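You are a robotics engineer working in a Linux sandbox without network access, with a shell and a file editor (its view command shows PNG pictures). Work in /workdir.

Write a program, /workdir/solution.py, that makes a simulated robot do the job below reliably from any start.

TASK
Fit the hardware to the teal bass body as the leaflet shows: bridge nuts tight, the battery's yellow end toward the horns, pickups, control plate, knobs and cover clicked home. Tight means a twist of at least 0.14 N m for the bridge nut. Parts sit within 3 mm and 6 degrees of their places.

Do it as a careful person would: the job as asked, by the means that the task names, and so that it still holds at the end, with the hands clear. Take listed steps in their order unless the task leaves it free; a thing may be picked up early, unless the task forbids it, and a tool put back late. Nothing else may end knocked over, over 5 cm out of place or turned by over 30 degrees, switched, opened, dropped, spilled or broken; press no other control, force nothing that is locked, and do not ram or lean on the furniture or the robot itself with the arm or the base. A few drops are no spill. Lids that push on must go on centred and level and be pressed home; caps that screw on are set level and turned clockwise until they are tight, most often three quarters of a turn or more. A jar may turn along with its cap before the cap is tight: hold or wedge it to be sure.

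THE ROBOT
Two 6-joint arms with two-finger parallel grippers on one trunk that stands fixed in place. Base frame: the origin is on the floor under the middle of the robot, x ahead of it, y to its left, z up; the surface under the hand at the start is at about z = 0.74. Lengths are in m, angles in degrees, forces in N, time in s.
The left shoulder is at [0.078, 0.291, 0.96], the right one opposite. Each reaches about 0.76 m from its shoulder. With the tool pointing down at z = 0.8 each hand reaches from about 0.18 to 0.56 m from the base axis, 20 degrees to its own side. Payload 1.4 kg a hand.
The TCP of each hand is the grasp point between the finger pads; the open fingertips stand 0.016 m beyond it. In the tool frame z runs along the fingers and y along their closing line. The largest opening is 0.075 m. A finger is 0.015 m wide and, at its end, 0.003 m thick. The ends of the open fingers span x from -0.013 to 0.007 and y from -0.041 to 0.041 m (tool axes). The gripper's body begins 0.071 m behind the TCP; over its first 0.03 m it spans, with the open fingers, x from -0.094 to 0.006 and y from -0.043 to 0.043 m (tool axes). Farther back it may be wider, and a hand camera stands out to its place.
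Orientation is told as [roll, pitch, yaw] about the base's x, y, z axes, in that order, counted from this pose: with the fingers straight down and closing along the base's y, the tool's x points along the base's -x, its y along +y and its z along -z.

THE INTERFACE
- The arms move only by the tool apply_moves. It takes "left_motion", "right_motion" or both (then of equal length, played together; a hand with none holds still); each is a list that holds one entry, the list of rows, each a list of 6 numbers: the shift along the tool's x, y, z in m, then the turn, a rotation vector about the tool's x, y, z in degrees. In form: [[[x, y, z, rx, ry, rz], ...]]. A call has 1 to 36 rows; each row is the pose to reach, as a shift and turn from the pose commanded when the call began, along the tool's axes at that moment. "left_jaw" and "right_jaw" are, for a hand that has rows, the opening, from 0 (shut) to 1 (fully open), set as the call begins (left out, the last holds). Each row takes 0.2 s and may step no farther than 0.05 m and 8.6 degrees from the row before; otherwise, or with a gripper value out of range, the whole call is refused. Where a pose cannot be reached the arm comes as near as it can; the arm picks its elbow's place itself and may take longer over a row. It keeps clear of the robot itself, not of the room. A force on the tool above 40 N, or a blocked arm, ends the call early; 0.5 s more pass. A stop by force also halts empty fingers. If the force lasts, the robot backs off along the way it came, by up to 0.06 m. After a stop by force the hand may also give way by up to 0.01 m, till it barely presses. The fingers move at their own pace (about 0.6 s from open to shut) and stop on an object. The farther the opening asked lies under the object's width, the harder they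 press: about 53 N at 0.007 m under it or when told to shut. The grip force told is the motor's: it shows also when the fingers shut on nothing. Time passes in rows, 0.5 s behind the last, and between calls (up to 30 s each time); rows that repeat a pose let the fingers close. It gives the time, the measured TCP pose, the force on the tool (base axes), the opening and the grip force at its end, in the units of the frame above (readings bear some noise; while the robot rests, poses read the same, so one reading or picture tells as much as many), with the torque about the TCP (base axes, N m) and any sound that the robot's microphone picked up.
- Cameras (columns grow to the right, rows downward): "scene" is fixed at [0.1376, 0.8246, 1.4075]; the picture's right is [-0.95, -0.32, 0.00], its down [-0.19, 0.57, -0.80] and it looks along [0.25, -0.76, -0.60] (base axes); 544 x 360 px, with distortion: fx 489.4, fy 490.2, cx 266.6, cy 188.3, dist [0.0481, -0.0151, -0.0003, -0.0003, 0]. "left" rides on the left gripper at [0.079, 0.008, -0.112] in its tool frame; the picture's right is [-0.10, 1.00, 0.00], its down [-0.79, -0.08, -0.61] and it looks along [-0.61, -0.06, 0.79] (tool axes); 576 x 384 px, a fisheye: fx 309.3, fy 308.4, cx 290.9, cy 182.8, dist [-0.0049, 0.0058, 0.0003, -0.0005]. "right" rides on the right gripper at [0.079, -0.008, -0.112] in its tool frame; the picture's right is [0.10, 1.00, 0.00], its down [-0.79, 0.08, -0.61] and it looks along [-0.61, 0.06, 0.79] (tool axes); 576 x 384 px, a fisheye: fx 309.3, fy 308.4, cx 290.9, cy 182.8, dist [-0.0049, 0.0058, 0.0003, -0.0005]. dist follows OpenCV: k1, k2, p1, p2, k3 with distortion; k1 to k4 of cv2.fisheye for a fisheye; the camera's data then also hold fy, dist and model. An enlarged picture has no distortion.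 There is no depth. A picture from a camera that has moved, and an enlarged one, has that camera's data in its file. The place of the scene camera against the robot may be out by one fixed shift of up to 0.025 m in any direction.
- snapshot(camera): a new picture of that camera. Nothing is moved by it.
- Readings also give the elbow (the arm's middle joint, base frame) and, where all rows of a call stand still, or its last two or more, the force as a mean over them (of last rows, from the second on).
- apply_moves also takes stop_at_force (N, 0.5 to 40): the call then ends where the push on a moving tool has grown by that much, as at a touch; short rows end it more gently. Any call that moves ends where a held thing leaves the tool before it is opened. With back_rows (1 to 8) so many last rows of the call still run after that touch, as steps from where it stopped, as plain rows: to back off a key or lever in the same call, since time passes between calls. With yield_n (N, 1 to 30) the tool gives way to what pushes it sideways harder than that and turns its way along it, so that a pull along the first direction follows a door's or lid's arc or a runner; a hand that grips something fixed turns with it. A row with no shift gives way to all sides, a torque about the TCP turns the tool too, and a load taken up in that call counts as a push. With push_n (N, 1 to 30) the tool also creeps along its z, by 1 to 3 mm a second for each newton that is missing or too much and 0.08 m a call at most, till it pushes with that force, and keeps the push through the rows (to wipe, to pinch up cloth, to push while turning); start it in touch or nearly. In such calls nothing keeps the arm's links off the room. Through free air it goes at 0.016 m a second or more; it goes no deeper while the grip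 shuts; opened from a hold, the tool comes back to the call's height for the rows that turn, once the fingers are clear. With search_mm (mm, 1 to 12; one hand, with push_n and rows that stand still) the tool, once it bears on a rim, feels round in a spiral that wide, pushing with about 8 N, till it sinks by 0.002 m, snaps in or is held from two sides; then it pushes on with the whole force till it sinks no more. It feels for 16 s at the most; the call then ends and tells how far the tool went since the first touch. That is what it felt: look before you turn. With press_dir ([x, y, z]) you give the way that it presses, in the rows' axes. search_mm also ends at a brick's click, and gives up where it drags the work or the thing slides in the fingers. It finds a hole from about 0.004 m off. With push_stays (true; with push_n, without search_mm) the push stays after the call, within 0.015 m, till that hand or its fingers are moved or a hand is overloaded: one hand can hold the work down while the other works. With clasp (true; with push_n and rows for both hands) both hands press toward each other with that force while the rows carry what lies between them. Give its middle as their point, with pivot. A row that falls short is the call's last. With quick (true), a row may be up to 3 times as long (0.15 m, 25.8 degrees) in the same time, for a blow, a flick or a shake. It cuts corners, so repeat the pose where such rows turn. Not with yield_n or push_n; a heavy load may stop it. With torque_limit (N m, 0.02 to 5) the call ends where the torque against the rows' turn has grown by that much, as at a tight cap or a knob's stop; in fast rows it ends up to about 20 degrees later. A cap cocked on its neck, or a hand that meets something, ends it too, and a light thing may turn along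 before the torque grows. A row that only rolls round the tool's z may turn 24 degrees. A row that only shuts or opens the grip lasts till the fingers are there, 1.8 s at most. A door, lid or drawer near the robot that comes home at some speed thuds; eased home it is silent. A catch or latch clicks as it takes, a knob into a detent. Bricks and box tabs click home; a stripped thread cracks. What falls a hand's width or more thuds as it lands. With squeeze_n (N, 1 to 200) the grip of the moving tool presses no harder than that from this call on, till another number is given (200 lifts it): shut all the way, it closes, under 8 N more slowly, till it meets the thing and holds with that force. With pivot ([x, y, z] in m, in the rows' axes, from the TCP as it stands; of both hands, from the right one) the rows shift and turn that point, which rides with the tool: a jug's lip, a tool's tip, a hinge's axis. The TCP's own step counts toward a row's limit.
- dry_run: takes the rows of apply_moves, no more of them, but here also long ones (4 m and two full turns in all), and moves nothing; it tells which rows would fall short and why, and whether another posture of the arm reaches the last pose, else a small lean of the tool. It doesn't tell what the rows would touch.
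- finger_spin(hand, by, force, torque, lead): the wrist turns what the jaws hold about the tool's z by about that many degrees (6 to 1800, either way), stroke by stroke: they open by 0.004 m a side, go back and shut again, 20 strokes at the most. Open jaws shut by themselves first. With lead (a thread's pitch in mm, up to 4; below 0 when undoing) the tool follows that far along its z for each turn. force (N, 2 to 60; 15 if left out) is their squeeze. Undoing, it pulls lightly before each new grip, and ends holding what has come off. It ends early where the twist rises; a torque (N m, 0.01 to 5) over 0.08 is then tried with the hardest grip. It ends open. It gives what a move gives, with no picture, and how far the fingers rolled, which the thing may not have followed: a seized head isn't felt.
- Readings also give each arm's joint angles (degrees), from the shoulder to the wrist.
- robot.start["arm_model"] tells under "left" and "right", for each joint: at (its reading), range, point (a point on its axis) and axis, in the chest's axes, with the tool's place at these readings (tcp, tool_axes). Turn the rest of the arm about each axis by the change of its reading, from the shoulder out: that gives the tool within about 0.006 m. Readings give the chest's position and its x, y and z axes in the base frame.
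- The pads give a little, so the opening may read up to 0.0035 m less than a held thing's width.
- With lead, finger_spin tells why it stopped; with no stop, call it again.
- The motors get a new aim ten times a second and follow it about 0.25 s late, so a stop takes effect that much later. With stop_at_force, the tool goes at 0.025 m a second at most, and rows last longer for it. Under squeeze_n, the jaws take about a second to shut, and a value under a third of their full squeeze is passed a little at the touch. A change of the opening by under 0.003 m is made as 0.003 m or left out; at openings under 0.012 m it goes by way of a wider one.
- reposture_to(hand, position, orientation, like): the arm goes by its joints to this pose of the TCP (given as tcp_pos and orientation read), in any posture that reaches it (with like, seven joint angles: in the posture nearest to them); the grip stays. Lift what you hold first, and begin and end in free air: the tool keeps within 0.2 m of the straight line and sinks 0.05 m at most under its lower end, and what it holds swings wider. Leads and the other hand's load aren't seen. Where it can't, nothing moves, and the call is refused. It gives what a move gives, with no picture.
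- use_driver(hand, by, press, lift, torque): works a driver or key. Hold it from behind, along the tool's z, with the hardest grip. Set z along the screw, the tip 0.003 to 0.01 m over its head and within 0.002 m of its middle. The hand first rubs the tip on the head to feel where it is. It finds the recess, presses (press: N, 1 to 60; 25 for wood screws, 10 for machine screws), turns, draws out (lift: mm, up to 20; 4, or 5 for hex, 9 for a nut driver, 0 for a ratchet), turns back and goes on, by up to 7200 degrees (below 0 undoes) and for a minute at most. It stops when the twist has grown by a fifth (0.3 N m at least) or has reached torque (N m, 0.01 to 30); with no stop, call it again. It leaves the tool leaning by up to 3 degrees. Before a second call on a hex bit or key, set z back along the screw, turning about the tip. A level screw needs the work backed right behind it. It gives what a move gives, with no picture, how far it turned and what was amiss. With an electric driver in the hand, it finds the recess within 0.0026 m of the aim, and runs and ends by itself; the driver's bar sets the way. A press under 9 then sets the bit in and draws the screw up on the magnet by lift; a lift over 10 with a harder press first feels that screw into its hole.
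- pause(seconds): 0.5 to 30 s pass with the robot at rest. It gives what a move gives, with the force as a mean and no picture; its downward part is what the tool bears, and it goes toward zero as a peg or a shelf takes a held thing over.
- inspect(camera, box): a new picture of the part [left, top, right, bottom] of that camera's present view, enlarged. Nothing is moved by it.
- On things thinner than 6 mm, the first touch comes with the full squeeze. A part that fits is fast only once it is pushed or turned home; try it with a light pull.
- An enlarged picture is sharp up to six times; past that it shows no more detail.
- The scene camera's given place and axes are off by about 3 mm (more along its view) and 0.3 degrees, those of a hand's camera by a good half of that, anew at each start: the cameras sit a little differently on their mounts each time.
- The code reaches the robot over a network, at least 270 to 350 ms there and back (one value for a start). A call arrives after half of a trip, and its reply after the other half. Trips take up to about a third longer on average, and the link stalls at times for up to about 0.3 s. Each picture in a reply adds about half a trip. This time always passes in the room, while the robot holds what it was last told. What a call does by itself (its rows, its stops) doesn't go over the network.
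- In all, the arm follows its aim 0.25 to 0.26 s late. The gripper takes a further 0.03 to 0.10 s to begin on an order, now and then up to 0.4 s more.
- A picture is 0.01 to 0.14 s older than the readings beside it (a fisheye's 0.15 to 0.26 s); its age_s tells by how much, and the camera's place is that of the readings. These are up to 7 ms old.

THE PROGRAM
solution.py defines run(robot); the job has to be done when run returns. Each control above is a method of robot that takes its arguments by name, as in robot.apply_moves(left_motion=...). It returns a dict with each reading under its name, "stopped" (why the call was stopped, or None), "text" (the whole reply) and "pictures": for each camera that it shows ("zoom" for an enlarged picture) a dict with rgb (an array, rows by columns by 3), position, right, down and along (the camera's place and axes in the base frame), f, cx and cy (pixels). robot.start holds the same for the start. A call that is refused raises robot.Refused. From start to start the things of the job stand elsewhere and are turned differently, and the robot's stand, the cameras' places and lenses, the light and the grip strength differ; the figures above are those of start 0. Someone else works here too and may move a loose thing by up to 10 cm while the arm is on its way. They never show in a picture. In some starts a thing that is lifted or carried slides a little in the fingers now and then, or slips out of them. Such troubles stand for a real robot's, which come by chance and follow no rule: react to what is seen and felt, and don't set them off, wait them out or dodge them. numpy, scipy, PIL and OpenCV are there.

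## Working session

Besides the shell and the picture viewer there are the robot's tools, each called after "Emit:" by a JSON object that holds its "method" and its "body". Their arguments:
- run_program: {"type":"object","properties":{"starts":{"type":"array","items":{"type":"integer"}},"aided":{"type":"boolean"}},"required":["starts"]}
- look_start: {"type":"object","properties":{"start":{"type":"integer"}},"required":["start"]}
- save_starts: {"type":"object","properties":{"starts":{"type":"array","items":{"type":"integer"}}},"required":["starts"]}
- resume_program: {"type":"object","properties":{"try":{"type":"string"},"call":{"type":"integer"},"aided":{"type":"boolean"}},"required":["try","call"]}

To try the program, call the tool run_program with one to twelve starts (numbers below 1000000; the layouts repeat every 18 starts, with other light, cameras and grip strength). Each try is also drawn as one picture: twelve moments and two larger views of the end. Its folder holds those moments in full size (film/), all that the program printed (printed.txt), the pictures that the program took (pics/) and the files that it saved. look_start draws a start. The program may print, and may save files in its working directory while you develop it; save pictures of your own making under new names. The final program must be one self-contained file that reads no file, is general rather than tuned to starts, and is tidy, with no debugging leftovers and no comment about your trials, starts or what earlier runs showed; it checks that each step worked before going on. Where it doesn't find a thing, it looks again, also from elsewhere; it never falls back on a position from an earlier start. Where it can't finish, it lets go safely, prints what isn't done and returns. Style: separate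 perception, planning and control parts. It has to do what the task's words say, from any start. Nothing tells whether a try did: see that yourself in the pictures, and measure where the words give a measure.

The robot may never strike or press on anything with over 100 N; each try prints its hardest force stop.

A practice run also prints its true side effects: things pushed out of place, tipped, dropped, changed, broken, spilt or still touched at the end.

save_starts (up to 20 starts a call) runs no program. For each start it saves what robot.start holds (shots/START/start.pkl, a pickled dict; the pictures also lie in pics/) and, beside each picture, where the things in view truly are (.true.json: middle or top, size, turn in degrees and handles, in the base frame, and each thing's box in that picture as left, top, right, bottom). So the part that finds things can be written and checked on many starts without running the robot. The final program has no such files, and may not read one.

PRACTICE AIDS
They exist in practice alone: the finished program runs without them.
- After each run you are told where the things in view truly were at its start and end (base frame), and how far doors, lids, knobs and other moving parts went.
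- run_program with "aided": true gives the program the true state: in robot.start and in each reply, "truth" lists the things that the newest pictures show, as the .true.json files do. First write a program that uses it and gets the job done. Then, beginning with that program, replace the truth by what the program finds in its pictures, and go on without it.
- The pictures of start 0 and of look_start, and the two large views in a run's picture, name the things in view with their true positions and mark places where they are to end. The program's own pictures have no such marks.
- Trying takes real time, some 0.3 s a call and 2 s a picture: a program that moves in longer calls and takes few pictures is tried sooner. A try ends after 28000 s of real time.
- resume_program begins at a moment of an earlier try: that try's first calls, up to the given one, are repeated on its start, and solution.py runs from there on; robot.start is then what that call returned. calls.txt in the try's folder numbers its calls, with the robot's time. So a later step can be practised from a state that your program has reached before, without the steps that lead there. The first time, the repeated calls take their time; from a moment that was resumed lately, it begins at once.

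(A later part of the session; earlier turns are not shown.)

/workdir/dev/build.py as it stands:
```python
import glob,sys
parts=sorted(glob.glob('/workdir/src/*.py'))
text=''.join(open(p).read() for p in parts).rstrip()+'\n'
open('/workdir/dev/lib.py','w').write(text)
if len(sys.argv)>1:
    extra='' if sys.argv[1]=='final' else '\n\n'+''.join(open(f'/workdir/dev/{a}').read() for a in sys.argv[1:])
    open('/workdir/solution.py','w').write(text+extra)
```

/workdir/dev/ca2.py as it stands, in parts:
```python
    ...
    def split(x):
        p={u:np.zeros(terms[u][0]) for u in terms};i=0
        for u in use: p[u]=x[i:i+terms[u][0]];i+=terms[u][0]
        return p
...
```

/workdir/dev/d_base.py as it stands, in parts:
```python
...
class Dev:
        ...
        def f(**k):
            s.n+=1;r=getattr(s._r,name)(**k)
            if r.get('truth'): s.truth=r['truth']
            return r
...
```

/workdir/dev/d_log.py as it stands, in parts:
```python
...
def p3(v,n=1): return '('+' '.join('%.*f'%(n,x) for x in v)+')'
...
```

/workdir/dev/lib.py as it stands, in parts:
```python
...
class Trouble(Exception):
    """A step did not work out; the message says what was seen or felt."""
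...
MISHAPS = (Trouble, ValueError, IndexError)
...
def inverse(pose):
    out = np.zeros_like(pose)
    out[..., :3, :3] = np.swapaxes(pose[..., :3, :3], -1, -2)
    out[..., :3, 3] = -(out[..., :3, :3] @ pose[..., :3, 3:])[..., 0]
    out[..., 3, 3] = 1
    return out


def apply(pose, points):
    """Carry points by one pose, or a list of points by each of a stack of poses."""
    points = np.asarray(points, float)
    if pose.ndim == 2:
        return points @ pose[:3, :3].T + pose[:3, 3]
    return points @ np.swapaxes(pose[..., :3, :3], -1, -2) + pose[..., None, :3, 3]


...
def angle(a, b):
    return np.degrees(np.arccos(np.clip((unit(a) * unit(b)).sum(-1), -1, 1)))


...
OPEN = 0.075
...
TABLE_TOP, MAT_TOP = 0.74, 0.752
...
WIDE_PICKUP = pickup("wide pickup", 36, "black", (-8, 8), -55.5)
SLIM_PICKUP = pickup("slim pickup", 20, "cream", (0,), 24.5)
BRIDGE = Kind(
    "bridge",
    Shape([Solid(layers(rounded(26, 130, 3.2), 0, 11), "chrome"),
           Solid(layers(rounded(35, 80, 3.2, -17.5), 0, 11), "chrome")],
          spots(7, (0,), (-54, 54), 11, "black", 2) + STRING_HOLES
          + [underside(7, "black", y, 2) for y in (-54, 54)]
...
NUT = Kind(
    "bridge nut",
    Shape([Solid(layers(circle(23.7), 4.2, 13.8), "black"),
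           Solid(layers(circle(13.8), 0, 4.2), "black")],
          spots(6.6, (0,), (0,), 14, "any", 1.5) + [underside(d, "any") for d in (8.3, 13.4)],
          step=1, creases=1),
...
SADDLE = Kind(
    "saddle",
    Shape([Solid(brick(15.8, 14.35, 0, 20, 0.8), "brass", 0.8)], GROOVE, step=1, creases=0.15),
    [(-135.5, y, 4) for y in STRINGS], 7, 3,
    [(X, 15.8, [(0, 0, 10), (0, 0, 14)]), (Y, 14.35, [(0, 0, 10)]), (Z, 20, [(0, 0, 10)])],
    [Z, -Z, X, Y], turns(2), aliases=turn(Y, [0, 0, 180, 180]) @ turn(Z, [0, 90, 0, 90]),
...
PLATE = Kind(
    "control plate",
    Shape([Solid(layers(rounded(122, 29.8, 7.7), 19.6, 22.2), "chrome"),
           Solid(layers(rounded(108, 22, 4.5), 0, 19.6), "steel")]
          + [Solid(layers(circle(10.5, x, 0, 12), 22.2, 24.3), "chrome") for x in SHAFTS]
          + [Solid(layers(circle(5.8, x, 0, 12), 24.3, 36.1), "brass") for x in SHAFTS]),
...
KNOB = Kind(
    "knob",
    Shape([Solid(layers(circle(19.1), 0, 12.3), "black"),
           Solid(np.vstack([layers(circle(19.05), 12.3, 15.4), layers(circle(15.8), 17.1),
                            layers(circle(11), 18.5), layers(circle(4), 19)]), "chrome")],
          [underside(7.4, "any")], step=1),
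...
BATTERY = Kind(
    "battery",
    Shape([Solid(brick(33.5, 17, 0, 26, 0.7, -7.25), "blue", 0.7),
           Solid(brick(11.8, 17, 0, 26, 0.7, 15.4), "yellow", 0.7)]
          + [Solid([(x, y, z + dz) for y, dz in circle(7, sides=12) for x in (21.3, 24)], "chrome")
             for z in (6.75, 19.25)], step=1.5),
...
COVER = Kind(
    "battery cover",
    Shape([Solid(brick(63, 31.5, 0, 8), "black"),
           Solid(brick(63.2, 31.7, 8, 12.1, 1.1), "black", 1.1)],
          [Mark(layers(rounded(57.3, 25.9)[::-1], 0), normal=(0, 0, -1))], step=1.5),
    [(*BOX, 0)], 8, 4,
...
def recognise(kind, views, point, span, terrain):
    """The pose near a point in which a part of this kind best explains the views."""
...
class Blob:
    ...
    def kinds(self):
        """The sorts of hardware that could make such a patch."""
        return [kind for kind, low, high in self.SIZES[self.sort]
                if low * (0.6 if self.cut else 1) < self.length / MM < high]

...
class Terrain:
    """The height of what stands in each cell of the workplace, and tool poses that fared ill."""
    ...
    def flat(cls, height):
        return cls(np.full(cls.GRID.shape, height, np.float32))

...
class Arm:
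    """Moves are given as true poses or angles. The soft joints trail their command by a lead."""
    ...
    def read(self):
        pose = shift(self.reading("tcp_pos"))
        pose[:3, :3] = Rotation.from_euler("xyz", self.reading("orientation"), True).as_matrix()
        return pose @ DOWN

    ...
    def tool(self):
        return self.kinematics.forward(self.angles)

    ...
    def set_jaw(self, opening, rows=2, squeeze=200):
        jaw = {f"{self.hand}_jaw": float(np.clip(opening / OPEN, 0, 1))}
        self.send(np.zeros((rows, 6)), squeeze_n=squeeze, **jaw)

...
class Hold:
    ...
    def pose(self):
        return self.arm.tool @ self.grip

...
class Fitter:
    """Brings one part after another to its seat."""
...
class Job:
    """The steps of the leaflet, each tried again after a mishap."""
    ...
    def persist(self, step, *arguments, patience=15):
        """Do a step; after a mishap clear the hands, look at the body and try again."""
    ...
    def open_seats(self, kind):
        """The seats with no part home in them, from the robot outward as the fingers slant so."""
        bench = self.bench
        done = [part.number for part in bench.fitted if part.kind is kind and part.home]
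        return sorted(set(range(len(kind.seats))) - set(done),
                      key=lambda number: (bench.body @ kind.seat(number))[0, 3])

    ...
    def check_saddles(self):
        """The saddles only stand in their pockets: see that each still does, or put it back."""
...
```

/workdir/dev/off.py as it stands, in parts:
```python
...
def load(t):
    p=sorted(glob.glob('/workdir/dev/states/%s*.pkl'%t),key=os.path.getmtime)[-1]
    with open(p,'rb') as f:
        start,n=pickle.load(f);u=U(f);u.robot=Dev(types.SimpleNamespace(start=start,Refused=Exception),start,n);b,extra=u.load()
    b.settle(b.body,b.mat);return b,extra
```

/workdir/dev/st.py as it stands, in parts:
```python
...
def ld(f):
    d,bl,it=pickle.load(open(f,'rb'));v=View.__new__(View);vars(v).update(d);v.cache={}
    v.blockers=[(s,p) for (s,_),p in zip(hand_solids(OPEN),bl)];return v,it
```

View /workdir/runs/056_start155/film.png

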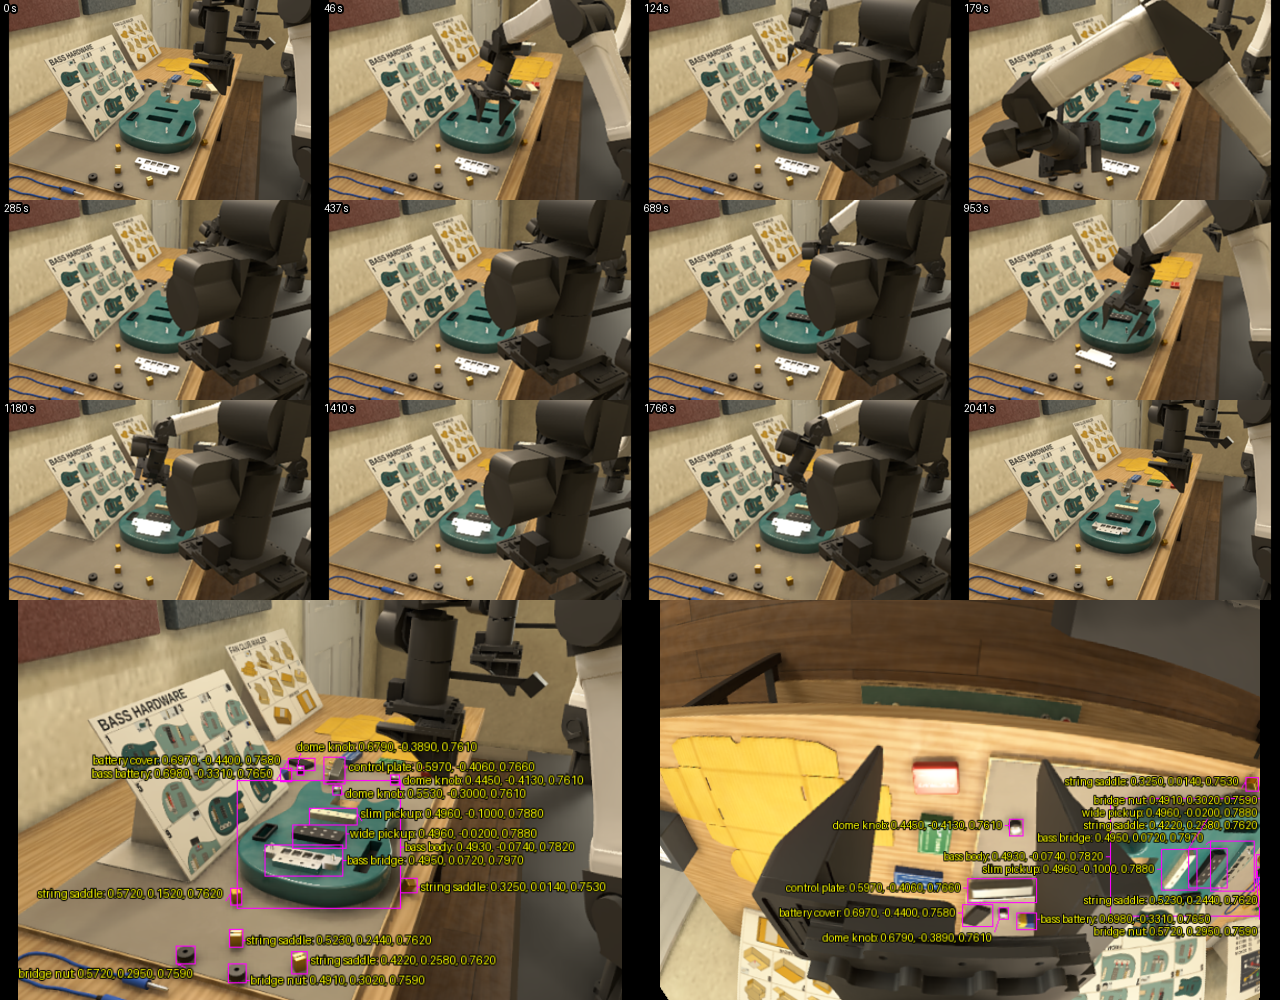

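```bash
cd /workdir
cat > dev/pt2.py <<'E'
from st import *
import re
for run in sorted(glob.glob('/workdir/runs/05[23]_*')):
    log=open(run+'/log.txt').read().split('\n')
    names=[re.search(r'\] ([a-z ]+) \(',l).group(1) for l in log if l.startswith(('  study','  NOT STUD'))]
    fs=sorted(glob.glob(run+'/v_*_study.pkl'),key=lambda f:int(f.split('/v_')[1].split('_')[0]))
    for n,fn in zip(names,fs):
        if n=='control plate':
            v,(pose,)=ld(fn);t=time.time();f=recognise(PLATE,[v],apply(pose,PLATE.middle),.03,Terrain.flat(MAT_TOP))
            print(run[-3:],'T %d was %d'%(angle(f.pose[:3,2],Z),angle(pose[:3,2],Z)),'sup %.2f'%(f.support),'%.1fs'%(time.time()-t))
E
export OMP_NUM_THREADS=1; python3 dev/pt2.py
```

```text
132 T 0 was 6 sup 0.61 0.8s
133 T 1 was 2 sup 0.73 0.8s
134 T 79 was 79 sup 0.65 0.9s
134 T 78 was 78 sup 0.59 0.8s
135 T 1 was 1 sup 0.66 0.8s
136 T 1 was 0 sup 0.66 0.8s
137 T 78 was 78 sup 0.63 0.8s
138 T 0 was 1 sup 0.72 0.8s
139 T 60 was 60 sup 0.73 4.2s
140 T 0 was 1 sup 0.71 0.9s
141 T 78 was 78 sup 0.65 0.9s
142 T 78 was 78 sup 0.70 0.9s
143 T 0 was 0 sup 0.73 0.9s
144 T 78 was 78 sup 0.69 0.9s
145 T 78 was 74 sup 0.65 0.9s
146 T 79 was 79 sup 0.66 0.9s
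147 T 79 was 79 sup 0.64 0.8s
148 T 79 was 78 sup 0.65 0.8s
149 T 77 was 77 sup 0.66 0.8s
```

```bash
cd /workdir; cat > dev/d_fumble.py <<'E'

FUMBLE={'armed':False,'todo':[]}
real_follow,real_come=Arm.follow,Fitter.come_to_seat
def follow(arm,way,*a,**k):
    if not(FUMBLE['armed'] and len(way)>12): return real_follow(arm,way,*a,**k)
    FUMBLE['armed']=False;cut=int(len(way)*FUMBLE['rng'].uniform(.5,1))
    real_follow(arm,way[:cut]);print('  FUMBLE at',p3(arm.tool[:3,3]*1e3,0),'body frame',p3(apply(inverse(ME['b'].body),arm.tool[:3,3])*1e3,0))
    arm.set_jaw(OPEN,3);arm.set_jaw(0,3);raise Trouble('practice release')
def come(f,carry,number):
    key=(f.hold.kind,len([p for p in f.bench.fitted if p.kind is f.hold.kind]))
    if key in FUMBLE['todo']: FUMBLE['todo'].remove(key);FUMBLE['armed']=True
    try: return real_come(f,carry,number)
    finally: FUMBLE['armed']=False
Arm.follow,Fitter.come_to_seat=follow,come
def assemble(job):
    b=job.bench;st=b.link.robot.start;tr=st['truth'];tr=tr['things'] if isinstance(tr,dict) else tr
    def same(s):
        d={(t['name'],tuple(t['centre'])) for c in['scene','left','right'] for t in json.load(open(f'/workdir/shots/{s}/pics/000_{c}.true.json'))['things']}
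        return sum((t['name'],tuple(t['centre'])) in d for t in tr)
    layout=max(range(18),key=same);rng=FUMBLE['rng']=np.random.default_rng(layout+int(b.link.readings['time']))
    if layout%2: kinds=[WIDE_PICKUP,SLIM_PICKUP,PLATE,KNOB,BATTERY,COVER];FUMBLE['todo']=[((WIDE_PICKUP,SLIM_PICKUP)[layout//2%2],0),(PLATE,0),(KNOB,int(rng.integers(3))),(BATTERY,0),(COVER,0)]
    else: kinds=[WIDE_PICKUP,SLIM_PICKUP,BRIDGE,NUT,SADDLE];FUMBLE['todo']=[(BRIDGE,0),(NUT,int(rng.integers(2))),(SADDLE,int(rng.integers(2))),(SADDLE,int(rng.integers(2,4)))]
    for kind in kinds:
        try:
            while job.open_seats(kind): job.persist(job.fitter.fit,kind,job.open_seats(kind)[0],patience=7)
            if kind is SADDLE: job.check_saddles()
        except MISHAPS as t:
            print('Stopped:',kind.name,t)
            if kind in(BRIDGE,PLATE): kinds[:]=[k if k.host is not kind else WIDE_PICKUP for k in kinds]
    job.undone=lambda:[k.name for k in kinds for _ in job.open_seats(k)]
Job.assemble=assemble
E
python3 dev/build.py d_base.py d_log.py d_run.py d_fumble.py; python3 -c "import solution"
```

```text
(no output)
```

Emit:
{"method": "run_program", "body": {"starts": [126,127,128,129,131,132,133,134,137,138,140,141], "aided": true}}

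```text
start 126: the program ran to its end; ended at 2551 s after 1159 calls; force stops 0; side effects: none; picture: runs/057_start126/film.png
truly, at the start (base frame, m): bass body middle [0.443, 0.026, 0.782], turned -90.0 degrees; bass bridge middle [0.378, 0.298, 0.757], turned -90.0 degrees; string saddle middle [0.463, 0.39, 0.762], turned 31.0 degrees; string saddle middle [0.289, 0.266, 0.762], turned 104.0 degrees; string saddle middle [0.574, 0.384, 0.762], turned -132.0 degrees; string saddle middle [0.637, 0.317, 0.762], turned -106.0 degrees; bass battery middle [0.643, -0.226, 0.765], turned 145.0 degrees; wide pickup middle [0.364, -0.251, 0.768], turned 136.0 degrees; slim pickup middle [0.335, -0.354, 0.763], turned 113.0 degrees; bridge nut middle [0.377, 0.382, 0.759], turned -147.0 degrees; bridge nut middle [0.619, 0.441, 0.752], turned -2.0 degrees; control plate middle [0.466, -0.309, 0.766], turned 81.0 degrees; dome knob middle [0.529, -0.265, 0.761], turned 176.0 degrees; dome knob middle [0.602, -0.272, 0.761], turned 150.0 degrees; dome knob middle [0.255, -0.255, 0.749], turned -121.0 degrees; battery cover middle [0.582, -0.349, 0.758], turned -141.0 degrees
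truly, at the end (base frame, m): bass body middle [0.443, 0.027, 0.782], turned -90.0 degrees; bass bridge middle [0.447, 0.172, 0.797], turned -90.0 degrees; string saddle middle [0.475, 0.161, 0.806], turned 90.0 degrees; string saddle middle [0.418, 0.161, 0.806], turned 92.0 degrees; string saddle middle [0.456, 0.161, 0.806], turned -90.0 degrees; string saddle middle [0.438, 0.161, 0.806], turned -90.0 degrees; bass battery middle [0.643, -0.226, 0.765], turned 145.0 degrees; wide pickup middle [0.446, 0.08, 0.788], turned 90.0 degrees; slim pickup middle [0.446, 0.0, 0.788], turned 89.0 degrees; bridge nut middle [0.392, 0.16, 0.81], turned -167.0 degrees; bridge nut middle [0.5, 0.16, 0.81], turned -121.0 degrees; control plate middle [0.466, -0.309, 0.766], turned 81.0 degrees; dome knob middle [0.595, -0.22, 0.761], turned -179.0 degrees; dome knob middle [0.602, -0.272, 0.761], turned 150.0 degrees; dome knob middle [0.255, -0.255, 0.749], turned -121.0 degrees; battery cover middle [0.582, -0.349, 0.758], turned -141.0 degrees
  TROUBLE [265|1178] practice release
  TROUBLE [338|1349] practice release
  TROUBLE [757|2162] practice release
  TROUBLE [919|2803] the saddle is not in its seat
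  TROUBLE [1090|3079] practice release
All hardware is fitted.
hops 21 [1159|3170] cpu 438 mem 552

start 127: the program ran to its end; ended at 2846 s after 1241 calls; force stops 0; side effects: none; picture: runs/057_start127/film.png
truly, at the start (base frame, m): bass body middle [0.493, -0.124, 0.782], turned -90.0 degrees; bass bridge middle [0.399, 0.13, 0.757], turned -88.0 degrees; string saddle middle [0.537, 0.101, 0.762], turned 111.0 degrees; string saddle middle [0.48, 0.179, 0.762], turned 76.0 degrees; string saddle middle [0.636, 0.227, 0.762], turned -159.0 degrees; string saddle middle [0.643, 0.116, 0.762], turned -147.0 degrees; bass battery middle [0.628, -0.38, 0.765], turned -90.0 degrees; wide pickup middle [0.413, -0.39, 0.768], turned -90.0 degrees; slim pickup middle [0.436, -0.483, 0.762], turned -126.0 degrees; bridge nut middle [0.548, 0.255, 0.759], turned -27.0 degrees; bridge nut middle [0.487, 0.275, 0.751], turned -5.0 degrees; control plate middle [0.555, -0.459, 0.766], turned -73.0 degrees; dome knob middle [0.545, -0.361, 0.761], turned -59.0 degrees; dome knob middle [0.693, -0.434, 0.761], turned -149.0 degrees; dome knob middle [0.678, -0.499, 0.761], turned 28.0 degrees; battery cover middle [0.628, -0.47, 0.758], turned -90.0 degrees
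truly, at the end (base frame, m): bass body middle [0.493, -0.124, 0.782], turned -90.0 degrees; bass bridge middle [0.399, 0.13, 0.757], turned -88.0 degrees; string saddle middle [0.537, 0.101, 0.762], turned 111.0 degrees; string saddle middle [0.48, 0.179, 0.762], turned 76.0 degrees; string saddle middle [0.636, 0.227, 0.762], turned -159.0 degrees; string saddle middle [0.643, 0.116, 0.762], turned -147.0 degrees; wide pickup middle [0.496, -0.07, 0.788], turned -90.0 degrees; slim pickup middle [0.496, -0.15, 0.788], turned -90.0 degrees; bridge nut middle [0.548, 0.255, 0.759], turned -27.0 degrees; bridge nut middle [0.487, 0.275, 0.751], turned -5.0 degrees; control plate middle [0.396, -0.04, 0.791], turned 90.0 degrees; dome knob middle [0.396, 0.0, 0.807], turned 166.0 degrees; dome knob middle [0.396, -0.04, 0.807], turned 16.0 degrees; dome knob middle [0.396, -0.08, 0.807], turned -2.0 degrees; battery cover middle [0.591, -0.05, 0.798], turned -90.0 degrees; plectrum tin middle [0.378, -0.58, 0.748], turned -84.0 degrees
  TROUBLE [159|1274] practice release
  TROUBLE [313|1646] practice release
  TROUBLE [452|1909] practice release
  TROUBLE [802|3095] practice release
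  TROUBLE [906|3231] practice release
  TROUBLE [974|3340] the battery cover is not where it was
All hardware is fitted.
hops 34 [1241|3727] cpu 697 mem 650

start 128: the program ran to its end; ended at 2592 s after 1132 calls; force stops 0; side effects: none; picture: runs/057_start128/film.png
truly, at the start (base frame, m): bass body middle [0.343, -0.024, 0.782], turned -90.0 degrees; bass bridge middle [0.278, 0.248, 0.757], turned -90.0 degrees; string saddle middle [0.268, 0.354, 0.762], turned -127.0 degrees; string saddle middle [0.213, 0.311, 0.762], turned 152.0 degrees; string saddle middle [0.487, 0.278, 0.762], turned 148.0 degrees; string saddle middle [0.471, 0.206, 0.762], turned -102.0 degrees; bass battery middle [0.478, -0.28, 0.765], turned -90.0 degrees; wide pickup middle [0.215, -0.303, 0.768], turned 130.0 degrees; slim pickup middle [0.263, -0.37, 0.768], turned -90.0 degrees; bridge nut middle [0.363, 0.38, 0.751], turned -169.0 degrees; bridge nut middle [0.178, 0.356, 0.751], turned -172.0 degrees; control plate middle [0.387, -0.272, 0.766], turned 174.0 degrees; dome knob middle [0.539, -0.311, 0.761], turned -174.0 degrees; dome knob middle [0.288, -0.471, 0.749], turned 175.0 degrees; dome knob middle [0.47, -0.367, 0.761], turned 39.0 degrees; battery cover middle [0.553, -0.424, 0.754], turned 177.0 degrees
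truly, at the end (base frame, m): bass body middle [0.343, -0.024, 0.782], turned -90.0 degrees; bass bridge middle [0.345, 0.122, 0.797], turned -90.0 degrees; string saddle middle [0.354, 0.111, 0.806], turned -91.0 degrees; string saddle middle [0.316, 0.11, 0.806], turned 90.0 degrees; string saddle middle [0.374, 0.111, 0.806], turned 90.0 degrees; string saddle middle [0.335, 0.111, 0.806], turned -90.0 degrees; bass battery middle [0.478, -0.28, 0.765], turned -90.0 degrees; wide pickup middle [0.346, 0.03, 0.788], turned 90.0 degrees; slim pickup middle [0.346, -0.05, 0.788], turned -90.0 degrees; bridge nut middle [0.399, 0.11, 0.81], turned -3.0 degrees; bridge nut middle [0.291, 0.11, 0.81], turned 87.0 degrees; control plate middle [0.387, -0.272, 0.766], turned 174.0 degrees; dome knob middle [0.539, -0.311, 0.761], turned -174.0 degrees; dome knob middle [0.288, -0.471, 0.749], turned 175.0 degrees; dome knob middle [0.47, -0.367, 0.761], turned 39.0 degrees; battery cover middle [0.553, -0.424, 0.754], turned 177.0 degrees
truly, parts that move: mailer left inner wall turns from 90 (shut) to 0 (open) degrees: 0 at the start, 0 to 0 on the way, 0 at the end; mailer left lid wing turns from 90 (shut) to 0 (open) degrees: 0 at the start, 0 to 0 on the way, 0 at the end
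  TROUBLE [154|903] the wide pickup does not lie as it did
  TROUBLE [283|1151] practice release
  TROUBLE [325|1248] the left arm was stopped: stopped in row 5 (left hand): the held thing left the tool; the commanded pose is now the measured one
  TROUBLE [464|1564] practice release
  TROUBLE [814|2311] practice release
  TROUBLE [1018|2910] practice release
All hardware is fitted.
hops 17 [1132|3072] cpu 391 mem 626

start 129: the program ran to its end; ended at 3440 s after 1468 calls; force stops 0; side effects: none; picture: runs/057_start129/film.png
truly, at the start (base frame, m): bass body middle [0.443, -0.024, 0.782], turned -90.0 degrees; bass bridge middle [0.378, 0.248, 0.757], turned -90.0 degrees; string saddle middle [0.275, 0.074, 0.75], turned 107.0 degrees; string saddle middle [0.273, 0.176, 0.75], turned 69.0 degrees; string saddle middle [0.574, 0.281, 0.762], turned -148.0 degrees; bass battery middle [0.565, -0.298, 0.765], turned 87.0 degrees; wide pickup middle [0.382, -0.315, 0.768], turned -178.0 degrees; slim pickup middle [0.381, -0.438, 0.756], turned -93.0 degrees; bridge nut middle [0.296, 0.332, 0.759], turned -55.0 degrees; bridge nut middle [0.496, 0.314, 0.759], turned -48.0 degrees; control plate middle [0.473, -0.389, 0.766], turned 86.0 degrees; dome knob middle [0.651, -0.318, 0.761], turned 33.0 degrees; dome knob middle [0.279, -0.376, 0.749], turned -138.0 degrees; dome knob middle [0.631, -0.391, 0.761], turned 158.0 degrees; battery cover middle [0.545, -0.391, 0.758], turned -156.0 degrees; plectrum tin middle [0.328, -0.481, 0.748], turned -85.0 degrees
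truly, at the end (base frame, m): bass body middle [0.443, -0.024, 0.782], turned -90.0 degrees; bass bridge middle [0.378, 0.248, 0.757], turned -90.0 degrees; string saddle middle [0.275, 0.074, 0.75], turned 107.0 degrees; string saddle middle [0.273, 0.176, 0.75], turned 69.0 degrees; string saddle middle [0.574, 0.281, 0.762], turned -148.0 degrees; string saddle middle [0.496, 0.215, 0.762], turned 45.0 degrees; bass battery middle [0.541, 0.05, 0.785], turned -90.0 degrees; wide pickup middle [0.446, 0.03, 0.788], turned -90.0 degrees; slim pickup middle [0.446, -0.05, 0.788], turned 90.0 degrees; bridge nut middle [0.296, 0.332, 0.759], turned -55.0 degrees; bridge nut middle [0.496, 0.314, 0.759], turned -48.0 degrees; control plate middle [0.39, 0.316, 0.766], turned 166.0 degrees; dome knob middle [0.651, -0.318, 0.761], turned 33.0 degrees; dome knob middle [0.279, -0.376, 0.749], turned -138.0 degrees; dome knob middle [0.631, -0.391, 0.761], turned 158.0 degrees; battery cover middle [0.541, 0.05, 0.798], turned -91.0 degrees
  TROUBLE [226|936] practice release
  TROUBLE [391|1619] the left hand is held up on its way down
  TROUBLE [409|1642] practice release
  TROUBLE [581|2054] the control plate does not come to lie as it is needed
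  TROUBLE [731|2563] the control plate does not come to lie as it is needed
  TROUBLE [892|3065] the control plate does not come to lie as it is needed
  TROUBLE [1052|3334] the control plate does not come to lie as it is needed
  TROUBLE [1204|3581] the control plate does not come to lie as it is needed
Stopped: control plate the control plate does not come to lie as it is needed
  TROUBLE [1248|3635] practice release
  TROUBLE [1360|3764] practice release
Not done: control plate.
hops 10 [1468|3938] cpu 813 mem 605

start 131: the program ran to its end; ended at 2420 s after 1129 calls; force stops 0; side effects: none; picture: runs/057_start131/film.png
truly, at the start (base frame, m): bass body middle [0.465, -0.02, 0.782], turned -92.0 degrees; bass bridge middle [0.411, 0.254, 0.757], turned -92.0 degrees; string saddle middle [0.614, 0.321, 0.762], turned 1.0 degrees; string saddle middle [0.497, 0.34, 0.762], turned -40.0 degrees; string saddle middle [0.563, 0.275, 0.762], turned 24.0 degrees; string saddle middle [0.671, 0.256, 0.762], turned 44.0 degrees; bass battery middle [0.653, -0.261, 0.765], turned 174.0 degrees; wide pickup middle [0.648, -0.369, 0.768], turned -18.0 degrees; slim pickup middle [0.33, -0.354, 0.762], turned 59.0 degrees; bridge nut middle [0.303, 0.115, 0.749], turned 69.0 degrees; bridge nut middle [0.382, 0.355, 0.759], turned -175.0 degrees; control plate middle [0.48, -0.332, 0.766], turned 98.0 degrees; dome knob middle [0.537, -0.25, 0.761], turned -18.0 degrees; dome knob middle [0.422, -0.442, 0.749], turned -48.0 degrees; dome knob middle [0.536, -0.445, 0.749], turned 10.0 degrees; battery cover middle [0.587, -0.371, 0.758], turned -92.0 degrees
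truly, at the end (base frame, m): bass body middle [0.465, -0.02, 0.782], turned -92.0 degrees; bass bridge middle [0.411, 0.254, 0.757], turned -92.0 degrees; string saddle middle [0.614, 0.321, 0.762], turned 1.0 degrees; string saddle middle [0.497, 0.34, 0.762], turned -40.0 degrees; string saddle middle [0.563, 0.275, 0.762], turned 24.0 degrees; string saddle middle [0.671, 0.256, 0.762], turned 44.0 degrees; bass battery middle [0.566, 0.051, 0.785], turned -92.0 degrees; wide pickup middle [0.47, 0.034, 0.788], turned -92.0 degrees; slim pickup middle [0.467, -0.046, 0.788], turned -92.0 degrees; bridge nut middle [0.303, 0.115, 0.749], turned 69.0 degrees; bridge nut middle [0.382, 0.355, 0.759], turned -175.0 degrees; control plate middle [0.371, 0.068, 0.791], turned 88.0 degrees; dome knob middle [0.37, 0.028, 0.807], turned 40.0 degrees; dome knob middle [0.373, 0.108, 0.807], turned 43.0 degrees; dome knob middle [0.371, 0.068, 0.807], turned -77.0 degrees; battery cover middle [0.566, 0.05, 0.798], turned -91.0 degrees
  TROUBLE [130|575] the right arm was stopped: stopped in row 5 (right hand): the held thing left the tool; the commanded pose is now the measured one
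  TROUBLE [194|785] practice release
  TROUBLE [412|1264] practice release
  TROUBLE [567|1687] practice release
  TROUBLE [826|2127] practice release
  TROUBLE [1002|2516] practice release
All hardware is fitted.
hops 18 [1129|2793] cpu 400 mem 644

start 132: the program ran to its end; ended at 3277 s after 1398 calls; force stops 0; side effects: none; picture: runs/057_start132/film.png
truly, at the start (base frame, m): bass body middle [0.337, 0.056, 0.782], turned 88.0 degrees; bass bridge middle [0.361, 0.342, 0.757], turned -53.0 degrees; string saddle middle [0.497, 0.371, 0.762], turned -57.0 degrees; string saddle middle [0.553, 0.35, 0.762], turned -29.0 degrees; string saddle middle [0.466, 0.429, 0.747], turned -179.0 degrees; string saddle middle [0.531, 0.266, 0.762], turned -118.0 degrees; bass battery middle [0.51, -0.231, 0.765], turned -88.0 degrees; wide pickup middle [0.259, -0.234, 0.768], turned 105.0 degrees; slim pickup middle [0.266, -0.314, 0.762], turned 138.0 degrees; bridge nut middle [0.458, 0.373, 0.759], turned -68.0 degrees; bridge nut middle [0.19, 0.382, 0.751], turned 42.0 degrees; control plate middle [0.394, -0.284, 0.77], turned -88.0 degrees; dome knob middle [0.459, -0.248, 0.761], turned -179.0 degrees; dome knob middle [0.353, -0.29, 0.761], turned -99.0 degrees; dome knob middle [0.606, -0.293, 0.761], turned -100.0 degrees; battery cover middle [0.525, -0.302, 0.758], turned -137.0 degrees
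truly, at the end (base frame, m): bass body middle [0.337, 0.055, 0.782], turned 88.0 degrees; bass bridge middle [0.328, -0.09, 0.797], turned 88.0 degrees; string saddle middle [0.3, -0.078, 0.806], turned -92.0 degrees; string saddle middle [0.319, -0.078, 0.806], turned -92.0 degrees; string saddle middle [0.357, -0.08, 0.806], turned -92.0 degrees; string saddle middle [0.337, -0.079, 0.806], turned -92.0 degrees; bass battery middle [0.51, -0.231, 0.765], turned -88.0 degrees; wide pickup middle [0.332, 0.002, 0.788], turned 88.0 degrees; slim pickup middle [0.335, 0.082, 0.788], turned -92.0 degrees; bridge nut middle [0.275, -0.076, 0.81], turned -92.0 degrees; bridge nut middle [0.383, -0.08, 0.81], turned -70.0 degrees; control plate middle [0.394, -0.284, 0.77], turned -88.0 degrees; dome knob middle [0.459, -0.248, 0.761], turned -179.0 degrees; dome knob middle [0.33, -0.217, 0.761], turned -84.0 degrees; dome knob middle [0.606, -0.293, 0.761], turned -100.0 degrees; battery cover middle [0.525, -0.302, 0.758], turned -137.0 degrees
  TROUBLE [274|1204] practice release
  TROUBLE [352|1429] practice release
  TROUBLE [677|2128] practice release
  TROUBLE [1043|2939] practice release
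  TROUBLE [1227|3288] a saddle is not to be found
All hardware is fitted.
hops 16 [1398|3587] cpu 531 mem 709

start 133: the program ran to its end; ended at 3334 s after 1397 calls; force stops 0; side effects: none; picture: runs/057_start133/film.png
truly, at the start (base frame, m): bass body middle [0.343, -0.024, 0.782], turned -90.0 degrees; bass bridge middle [0.389, 0.278, 0.757], turned -6.0 degrees; string saddle middle [0.168, 0.158, 0.747], turned 90.0 degrees; string saddle middle [0.535, 0.273, 0.762], turned -147.0 degrees; string saddle middle [0.224, 0.387, 0.748], turned 48.0 degrees; string saddle middle [0.443, 0.245, 0.762], turned -90.0 degrees; bass battery middle [0.495, -0.303, 0.765], turned 43.0 degrees; wide pickup middle [0.263, -0.29, 0.768], turned -90.0 degrees; slim pickup middle [0.291, -0.366, 0.762], turned -24.0 degrees; bridge nut middle [0.444, 0.375, 0.751], turned -172.0 degrees; bridge nut middle [0.492, 0.301, 0.759], turned 168.0 degrees; control plate middle [0.36, -0.33, 0.77], turned -90.0 degrees; dome knob middle [0.548, -0.281, 0.761], turned 51.0 degrees; dome knob middle [0.561, -0.372, 0.761], turned 74.0 degrees; dome knob middle [0.402, -0.4, 0.761], turned -123.0 degrees; battery cover middle [0.502, -0.417, 0.758], turned 123.0 degrees
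truly, at the end (base frame, m): bass body middle [0.343, -0.024, 0.782], turned -90.0 degrees; bass bridge middle [0.389, 0.278, 0.757], turned -6.0 degrees; string saddle middle [0.168, 0.158, 0.747], turned 90.0 degrees; string saddle middle [0.535, 0.273, 0.762], turned -147.0 degrees; string saddle middle [0.224, 0.387, 0.748], turned 48.0 degrees; string saddle middle [0.443, 0.245, 0.762], turned -90.0 degrees; bass battery middle [0.441, 0.05, 0.785], turned -90.0 degrees; wide pickup middle [0.346, 0.03, 0.788], turned -90.0 degrees; slim pickup middle [0.346, -0.05, 0.788], turned 90.0 degrees; bridge nut middle [0.444, 0.375, 0.751], turned -172.0 degrees; bridge nut middle [0.492, 0.301, 0.759], turned 168.0 degrees; control plate middle [0.246, 0.06, 0.791], turned -90.0 degrees; dome knob middle [0.403, -0.084, 0.801], turned 82.0 degrees; dome knob middle [0.246, 0.06, 0.807], turned 160.0 degrees; dome knob middle [0.246, 0.02, 0.807], turned -94.0 degrees; battery cover middle [0.441, 0.05, 0.798], turned -91.0 degrees
  TROUBLE [209|1017] practice release
  TROUBLE [322|1272] practice release
  TROUBLE [389|1430] the control plate is not in the fingers as it should be
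  TROUBLE [486|1581] practice release
  TROUBLE [1033|3171] a knob is not to be found
  TROUBLE [1200|3476] a knob is not to be found
Stopped: knob a knob is not to be found
  TROUBLE [1238|3530] practice release
  TROUBLE [1327|3663] practice release
Not done: knob.
hops 12 [1397|3753] cpu 693 mem 617

start 134: the program ran to its end; ended at 2687 s after 1192 calls; force stops 0; side effects: none; picture: runs/057_start134/film.png
truly, at the start (base frame, m): bass body middle [0.393, -0.124, 0.782], turned -90.0 degrees; bass bridge middle [0.328, 0.148, 0.757], turned -90.0 degrees; string saddle middle [0.591, 0.209, 0.762], turned -92.0 degrees; string saddle middle [0.22, -0.057, 0.747], turned 118.0 degrees; string saddle middle [0.448, 0.264, 0.762], turned 167.0 degrees; string saddle middle [0.599, 0.155, 0.762], turned -38.0 degrees; bass battery middle [0.584, -0.395, 0.765], turned 50.0 degrees; wide pickup middle [0.242, -0.385, 0.768], turned -174.0 degrees; slim pickup middle [0.274, -0.502, 0.762], turned -135.0 degrees; bridge nut middle [0.261, 0.259, 0.759], turned -58.0 degrees; bridge nut middle [0.427, 0.143, 0.759], turned 173.0 degrees; control plate middle [0.435, -0.43, 0.766], turned 84.0 degrees; dome knob middle [0.482, -0.357, 0.761], turned 92.0 degrees; dome knob middle [0.552, -0.453, 0.761], turned -50.0 degrees; dome knob middle [0.368, -0.491, 0.761], turned 47.0 degrees; battery cover middle [0.539, -0.518, 0.757], turned 122.0 degrees
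truly, at the end (base frame, m): bass body middle [0.393, -0.124, 0.782], turned -90.0 degrees; bass bridge middle [0.396, 0.022, 0.797], turned -90.0 degrees; string saddle middle [0.386, 0.011, 0.806], turned -89.0 degrees; string saddle middle [0.424, 0.011, 0.806], turned -90.0 degrees; string saddle middle [0.405, 0.011, 0.806], turned 90.0 degrees; string saddle middle [0.368, 0.011, 0.806], turned -90.0 degrees; bass battery middle [0.584, -0.395, 0.765], turned 50.0 degrees; wide pickup middle [0.396, -0.07, 0.788], turned -90.0 degrees; slim pickup middle [0.396, -0.15, 0.788], turned 89.0 degrees; bridge nut middle [0.45, 0.01, 0.81], turned -164.0 degrees; bridge nut middle [0.342, 0.01, 0.81], turned 165.0 degrees; control plate middle [0.435, -0.43, 0.766], turned 84.0 degrees; dome knob middle [0.482, -0.357, 0.761], turned 92.0 degrees; dome knob middle [0.552, -0.453, 0.761], turned -50.0 degrees; dome knob middle [0.368, -0.491, 0.761], turned 47.0 degrees; battery cover middle [0.539, -0.518, 0.757], turned 122.0 degrees
  TROUBLE [269|1052] the left arm was stopped: stopped in row 5 (left hand): the held thing left the tool; the commanded pose is now the measured one
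  TROUBLE [309|1183] practice release
  TROUBLE [386|1380] practice release
  TROUBLE [720|2072] practice release
  TROUBLE [848|2294] practice release
  TROUBLE [1019|2836] the saddle is not in the fingers as it should be
  TROUBLE [1047|2907] the right arm was stopped: stopped in row 5 (right hand): the held thing left the tool; the commanded pose is now the measured o
All hardware is fitted.
hops 17 [1192|3217] cpu 457 mem 652

start 137: the program ran to its end; ended at 2497 s after 1038 calls; force stops 0; side effects: none; picture: runs/057_start137/film.png
truly, at the start (base frame, m): bass body middle [0.493, -0.074, 0.782], turned -90.0 degrees; bass bridge middle [0.428, 0.198, 0.757], turned -90.0 degrees; string saddle middle [0.422, 0.258, 0.762], turned -136.0 degrees; string saddle middle [0.325, 0.014, 0.753], turned 44.0 degrees; string saddle middle [0.523, 0.244, 0.762], turned 19.0 degrees; string saddle middle [0.572, 0.152, 0.762], turned 130.0 degrees; bass battery middle [0.698, -0.331, 0.765], turned -96.0 degrees; wide pickup middle [0.413, -0.34, 0.768], turned -90.0 degrees; slim pickup middle [0.381, -0.44, 0.762], turned -60.0 degrees; bridge nut middle [0.572, 0.295, 0.759], turned -25.0 degrees; bridge nut middle [0.491, 0.302, 0.759], turned 98.0 degrees; control plate middle [0.597, -0.406, 0.766], turned 100.0 degrees; dome knob middle [0.553, -0.3, 0.761], turned -143.0 degrees; dome knob middle [0.679, -0.389, 0.761], turned 170.0 degrees; dome knob middle [0.445, -0.413, 0.761], turned -146.0 degrees; battery cover middle [0.697, -0.44, 0.758], turned -22.0 degrees
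truly, at the end (base frame, m): bass body middle [0.493, -0.074, 0.782], turned -90.0 degrees; bass bridge middle [0.428, 0.198, 0.757], turned -90.0 degrees; string saddle middle [0.422, 0.258, 0.762], turned -136.0 degrees; string saddle middle [0.325, 0.014, 0.753], turned 44.0 degrees; string saddle middle [0.523, 0.244, 0.762], turned 19.0 degrees; string saddle middle [0.572, 0.152, 0.762], turned 130.0 degrees; wide pickup middle [0.496, -0.02, 0.788], turned -90.0 degrees; slim pickup middle [0.496, -0.1, 0.788], turned 90.0 degrees; bridge nut middle [0.572, 0.295, 0.759], turned -25.0 degrees; bridge nut middle [0.491, 0.302, 0.759], turned 98.0 degrees; control plate middle [0.396, 0.01, 0.791], turned -90.0 degrees; dome knob middle [0.396, -0.03, 0.807], turned -95.0 degrees; dome knob middle [0.396, 0.05, 0.807], turned -35.0 degrees; dome knob middle [0.396, 0.01, 0.807], turned -101.0 degrees; battery cover middle [0.591, 0.0, 0.798], turned 90.0 degrees; plectrum tin middle [0.378, -0.53, 0.748], turned -84.0 degrees
  TROUBLE [195|1045] practice release
  TROUBLE [403|2122] practice release
  TROUBLE [522|2303] practice release
  TROUBLE [796|2890] practice release
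  TROUBLE [930|3118] practice release
All hardware is fitted.
hops 14 [1038|3279] cpu 623 mem 623

start 138: the program ran to its end; ended at 2707 s after 1187 calls; force stops 0; side effects: none; picture: runs/057_start138/film.png
truly, at the start (base frame, m): bass body middle [0.443, 0.026, 0.782], turned -90.0 degrees; bass bridge middle [0.632, 0.352, 0.757], turned 158.0 degrees; string saddle middle [0.432, 0.404, 0.762], turned -50.0 degrees; string saddle middle [0.278, 0.194, 0.75], turned -94.0 degrees; string saddle middle [0.444, 0.289, 0.762], turned 60.0 degrees; string saddle middle [0.579, 0.252, 0.762], turned 13.0 degrees; bass battery middle [0.677, -0.246, 0.765], turned 60.0 degrees; wide pickup middle [0.363, -0.24, 0.768], turned -90.0 degrees; slim pickup middle [0.334, -0.322, 0.762], turned -83.0 degrees; bridge nut middle [0.483, 0.308, 0.759], turned 42.0 degrees; bridge nut middle [0.375, 0.303, 0.759], turned -59.0 degrees; control plate middle [0.46, -0.28, 0.77], turned -90.0 degrees; dome knob middle [0.52, -0.225, 0.761], turned -90.0 degrees; dome knob middle [0.425, -0.394, 0.749], turned 150.0 degrees; dome knob middle [0.588, -0.335, 0.761], turned -34.0 degrees; battery cover middle [0.67, -0.341, 0.758], turned -98.0 degrees
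truly, at the end (base frame, m): bass body middle [0.444, 0.027, 0.782], turned -90.0 degrees; bass bridge middle [0.447, 0.172, 0.797], turned -90.0 degrees; string saddle middle [0.419, 0.161, 0.806], turned -90.0 degrees; string saddle middle [0.476, 0.161, 0.806], turned -90.0 degrees; string saddle middle [0.457, 0.161, 0.806], turned -90.0 degrees; string saddle middle [0.438, 0.161, 0.806], turned -90.0 degrees; bass battery middle [0.677, -0.246, 0.765], turned 60.0 degrees; wide pickup middle [0.447, 0.081, 0.788], turned -90.0 degrees; slim pickup middle [0.446, 0.0, 0.788], turned -90.0 degrees; bridge nut middle [0.501, 0.16, 0.81], turned -16.0 degrees; bridge nut middle [0.393, 0.161, 0.81], turned -60.0 degrees; control plate middle [0.46, -0.28, 0.77], turned -90.0 degrees; dome knob middle [0.52, -0.225, 0.761], turned -90.0 degrees; dome knob middle [0.425, -0.394, 0.749], turned 150.0 degrees; dome knob middle [0.588, -0.335, 0.761], turned -34.0 degrees; battery cover middle [0.67, -0.341, 0.758], turned -98.0 degrees
  TROUBLE [331|1057] the bridge does not lie as it did
  TROUBLE [381|1210] practice release
  TROUBLE [457|1498] practice release
  TROUBLE [729|2054] the bridge nut is not between the fingers
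  TROUBLE [795|2203] practice release
  TROUBLE [1025|2764] practice release
All hardware is fitted.
hops 17 [1187|3028] cpu 352 mem 581

start 140: the program ran to its end; ended at 2506 s after 1062 calls; force stops 0; side effects: none; picture: runs/057_start140/film.png
truly, at the start (base frame, m): bass body middle [0.357, -0.069, 0.782], turned -90.0 degrees; bass bridge middle [0.294, 0.203, 0.757], turned -90.0 degrees; string saddle middle [0.181, 0.147, 0.748], turned 51.0 degrees; string saddle middle [0.427, 0.267, 0.762], turned 22.0 degrees; string saddle middle [0.436, 0.298, 0.762], turned 158.0 degrees; string saddle middle [0.425, 0.156, 0.762], turned -67.0 degrees; bass battery middle [0.516, -0.353, 0.765], turned 4.0 degrees; wide pickup middle [0.249, -0.345, 0.768], turned -83.0 degrees; slim pickup middle [0.275, -0.415, 0.768], turned -90.0 degrees; bridge nut middle [0.265, 0.283, 0.759], turned -23.0 degrees; bridge nut middle [0.35, 0.288, 0.759], turned 73.0 degrees; control plate middle [0.372, -0.376, 0.77], turned -90.0 degrees; dome knob middle [0.579, -0.328, 0.761], turned 11.0 degrees; dome knob middle [0.57, -0.44, 0.761], turned -174.0 degrees; dome knob middle [0.446, -0.373, 0.761], turned 140.0 degrees; battery cover middle [0.47, -0.464, 0.757], turned -46.0 degrees
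truly, at the end (base frame, m): bass body middle [0.357, -0.069, 0.782], turned -90.0 degrees; bass bridge middle [0.36, 0.076, 0.797], turned -90.0 degrees; string saddle middle [0.389, 0.065, 0.806], turned 90.0 degrees; string saddle middle [0.331, 0.065, 0.806], turned 91.0 degrees; string saddle middle [0.351, 0.065, 0.806], turned 90.0 degrees; string saddle middle [0.369, 0.065, 0.806], turned -90.0 degrees; bass battery middle [0.516, -0.353, 0.765], turned 4.0 degrees; wide pickup middle [0.36, -0.015, 0.788], turned -91.0 degrees; slim pickup middle [0.36, -0.095, 0.788], turned -90.0 degrees; bridge nut middle [0.307, 0.065, 0.81], turned -44.0 degrees; bridge nut middle [0.415, 0.064, 0.81], turned 30.0 degrees; control plate middle [0.372, -0.376, 0.77], turned -90.0 degrees; dome knob middle [0.579, -0.328, 0.761], turned 11.0 degrees; dome knob middle [0.57, -0.44, 0.761], turned -174.0 degrees; dome knob middle [0.446, -0.373, 0.761], turned 140.0 degrees; battery cover middle [0.47, -0.464, 0.757], turned -46.0 degrees
  TROUBLE [316|1497] practice release
  TROUBLE [389|1620] practice release
  TROUBLE [753|2311] practice release
All hardware is fitted.
hops 18 [1062|3060] cpu 413 mem 629

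start 141: the program ran to its end; ended at 3073 s after 1288 calls; force stops 0; side effects: none; picture: runs/057_start141/film.png
truly, at the start (base frame, m): bass body middle [0.343, -0.024, 0.782], turned -90.0 degrees; bass bridge middle [0.294, 0.239, 0.757], turned 105.0 degrees; string saddle middle [0.179, 0.371, 0.75], turned -143.0 degrees; string saddle middle [0.371, 0.33, 0.762], turned -80.0 degrees; string saddle middle [0.441, 0.343, 0.762], turned -45.0 degrees; string saddle middle [0.407, 0.244, 0.762], turned -54.0 degrees; bass battery middle [0.566, -0.321, 0.765], turned 98.0 degrees; wide pickup middle [0.227, -0.272, 0.768], turned 81.0 degrees; slim pickup middle [0.262, -0.337, 0.762], turned 115.0 degrees; bridge nut middle [0.281, 0.315, 0.759], turned -150.0 degrees; bridge nut middle [0.487, 0.348, 0.759], turned 67.0 degrees; control plate middle [0.363, -0.346, 0.766], turned 73.0 degrees; dome knob middle [0.474, -0.288, 0.761], turned 143.0 degrees; dome knob middle [0.42, -0.33, 0.761], turned -90.0 degrees; dome knob middle [0.42, -0.385, 0.761], turned -90.0 degrees; battery cover middle [0.571, -0.407, 0.758], turned -163.0 degrees
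truly, at the end (base frame, m): bass body middle [0.343, -0.024, 0.782], turned -90.0 degrees; bass bridge middle [0.294, 0.239, 0.757], turned 105.0 degrees; string saddle middle [0.179, 0.371, 0.75], turned -143.0 degrees; string saddle middle [0.371, 0.33, 0.762], turned -80.0 degrees; string saddle middle [0.441, 0.343, 0.762], turned -45.0 degrees; string saddle middle [0.407, 0.244, 0.762], turned -54.0 degrees; bass battery middle [0.441, 0.05, 0.785], turned -90.0 degrees; wide pickup middle [0.346, 0.03, 0.788], turned 90.0 degrees; slim pickup middle [0.346, -0.05, 0.788], turned 90.0 degrees; bridge nut middle [0.281, 0.315, 0.759], turned -150.0 degrees; bridge nut middle [0.487, 0.348, 0.759], turned 67.0 degrees; control plate middle [0.246, 0.06, 0.791], turned -90.0 degrees; dome knob middle [0.246, 0.02, 0.807], turned -156.0 degrees; dome knob middle [0.352, -0.015, 0.801], turned 91.0 degrees; dome knob middle [0.246, 0.06, 0.807], turned 168.0 degrees; battery cover middle [0.441, 0.05, 0.798], turned -90.0 degrees
truly, parts that move: mailer left inner wall turns from 90 (shut) to 0 (open) degrees: 0 at the start, 0 to 0 on the way, 0 at the end
  TROUBLE [211|1053] practice release
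  TROUBLE [349|1501] practice release
  TROUBLE [633|2054] practice release
  TROUBLE [787|2689] a knob is not to be found
  TROUBLE [1035|3364] the knob does not enter its seat
Stopped: knob the knob does not enter its seat
  TROUBLE [1066|3402] practice release
  TROUBLE [1153|3540] practice release
Not done: knob.
hops 35 [1288|3839] cpu 744 mem 673
```

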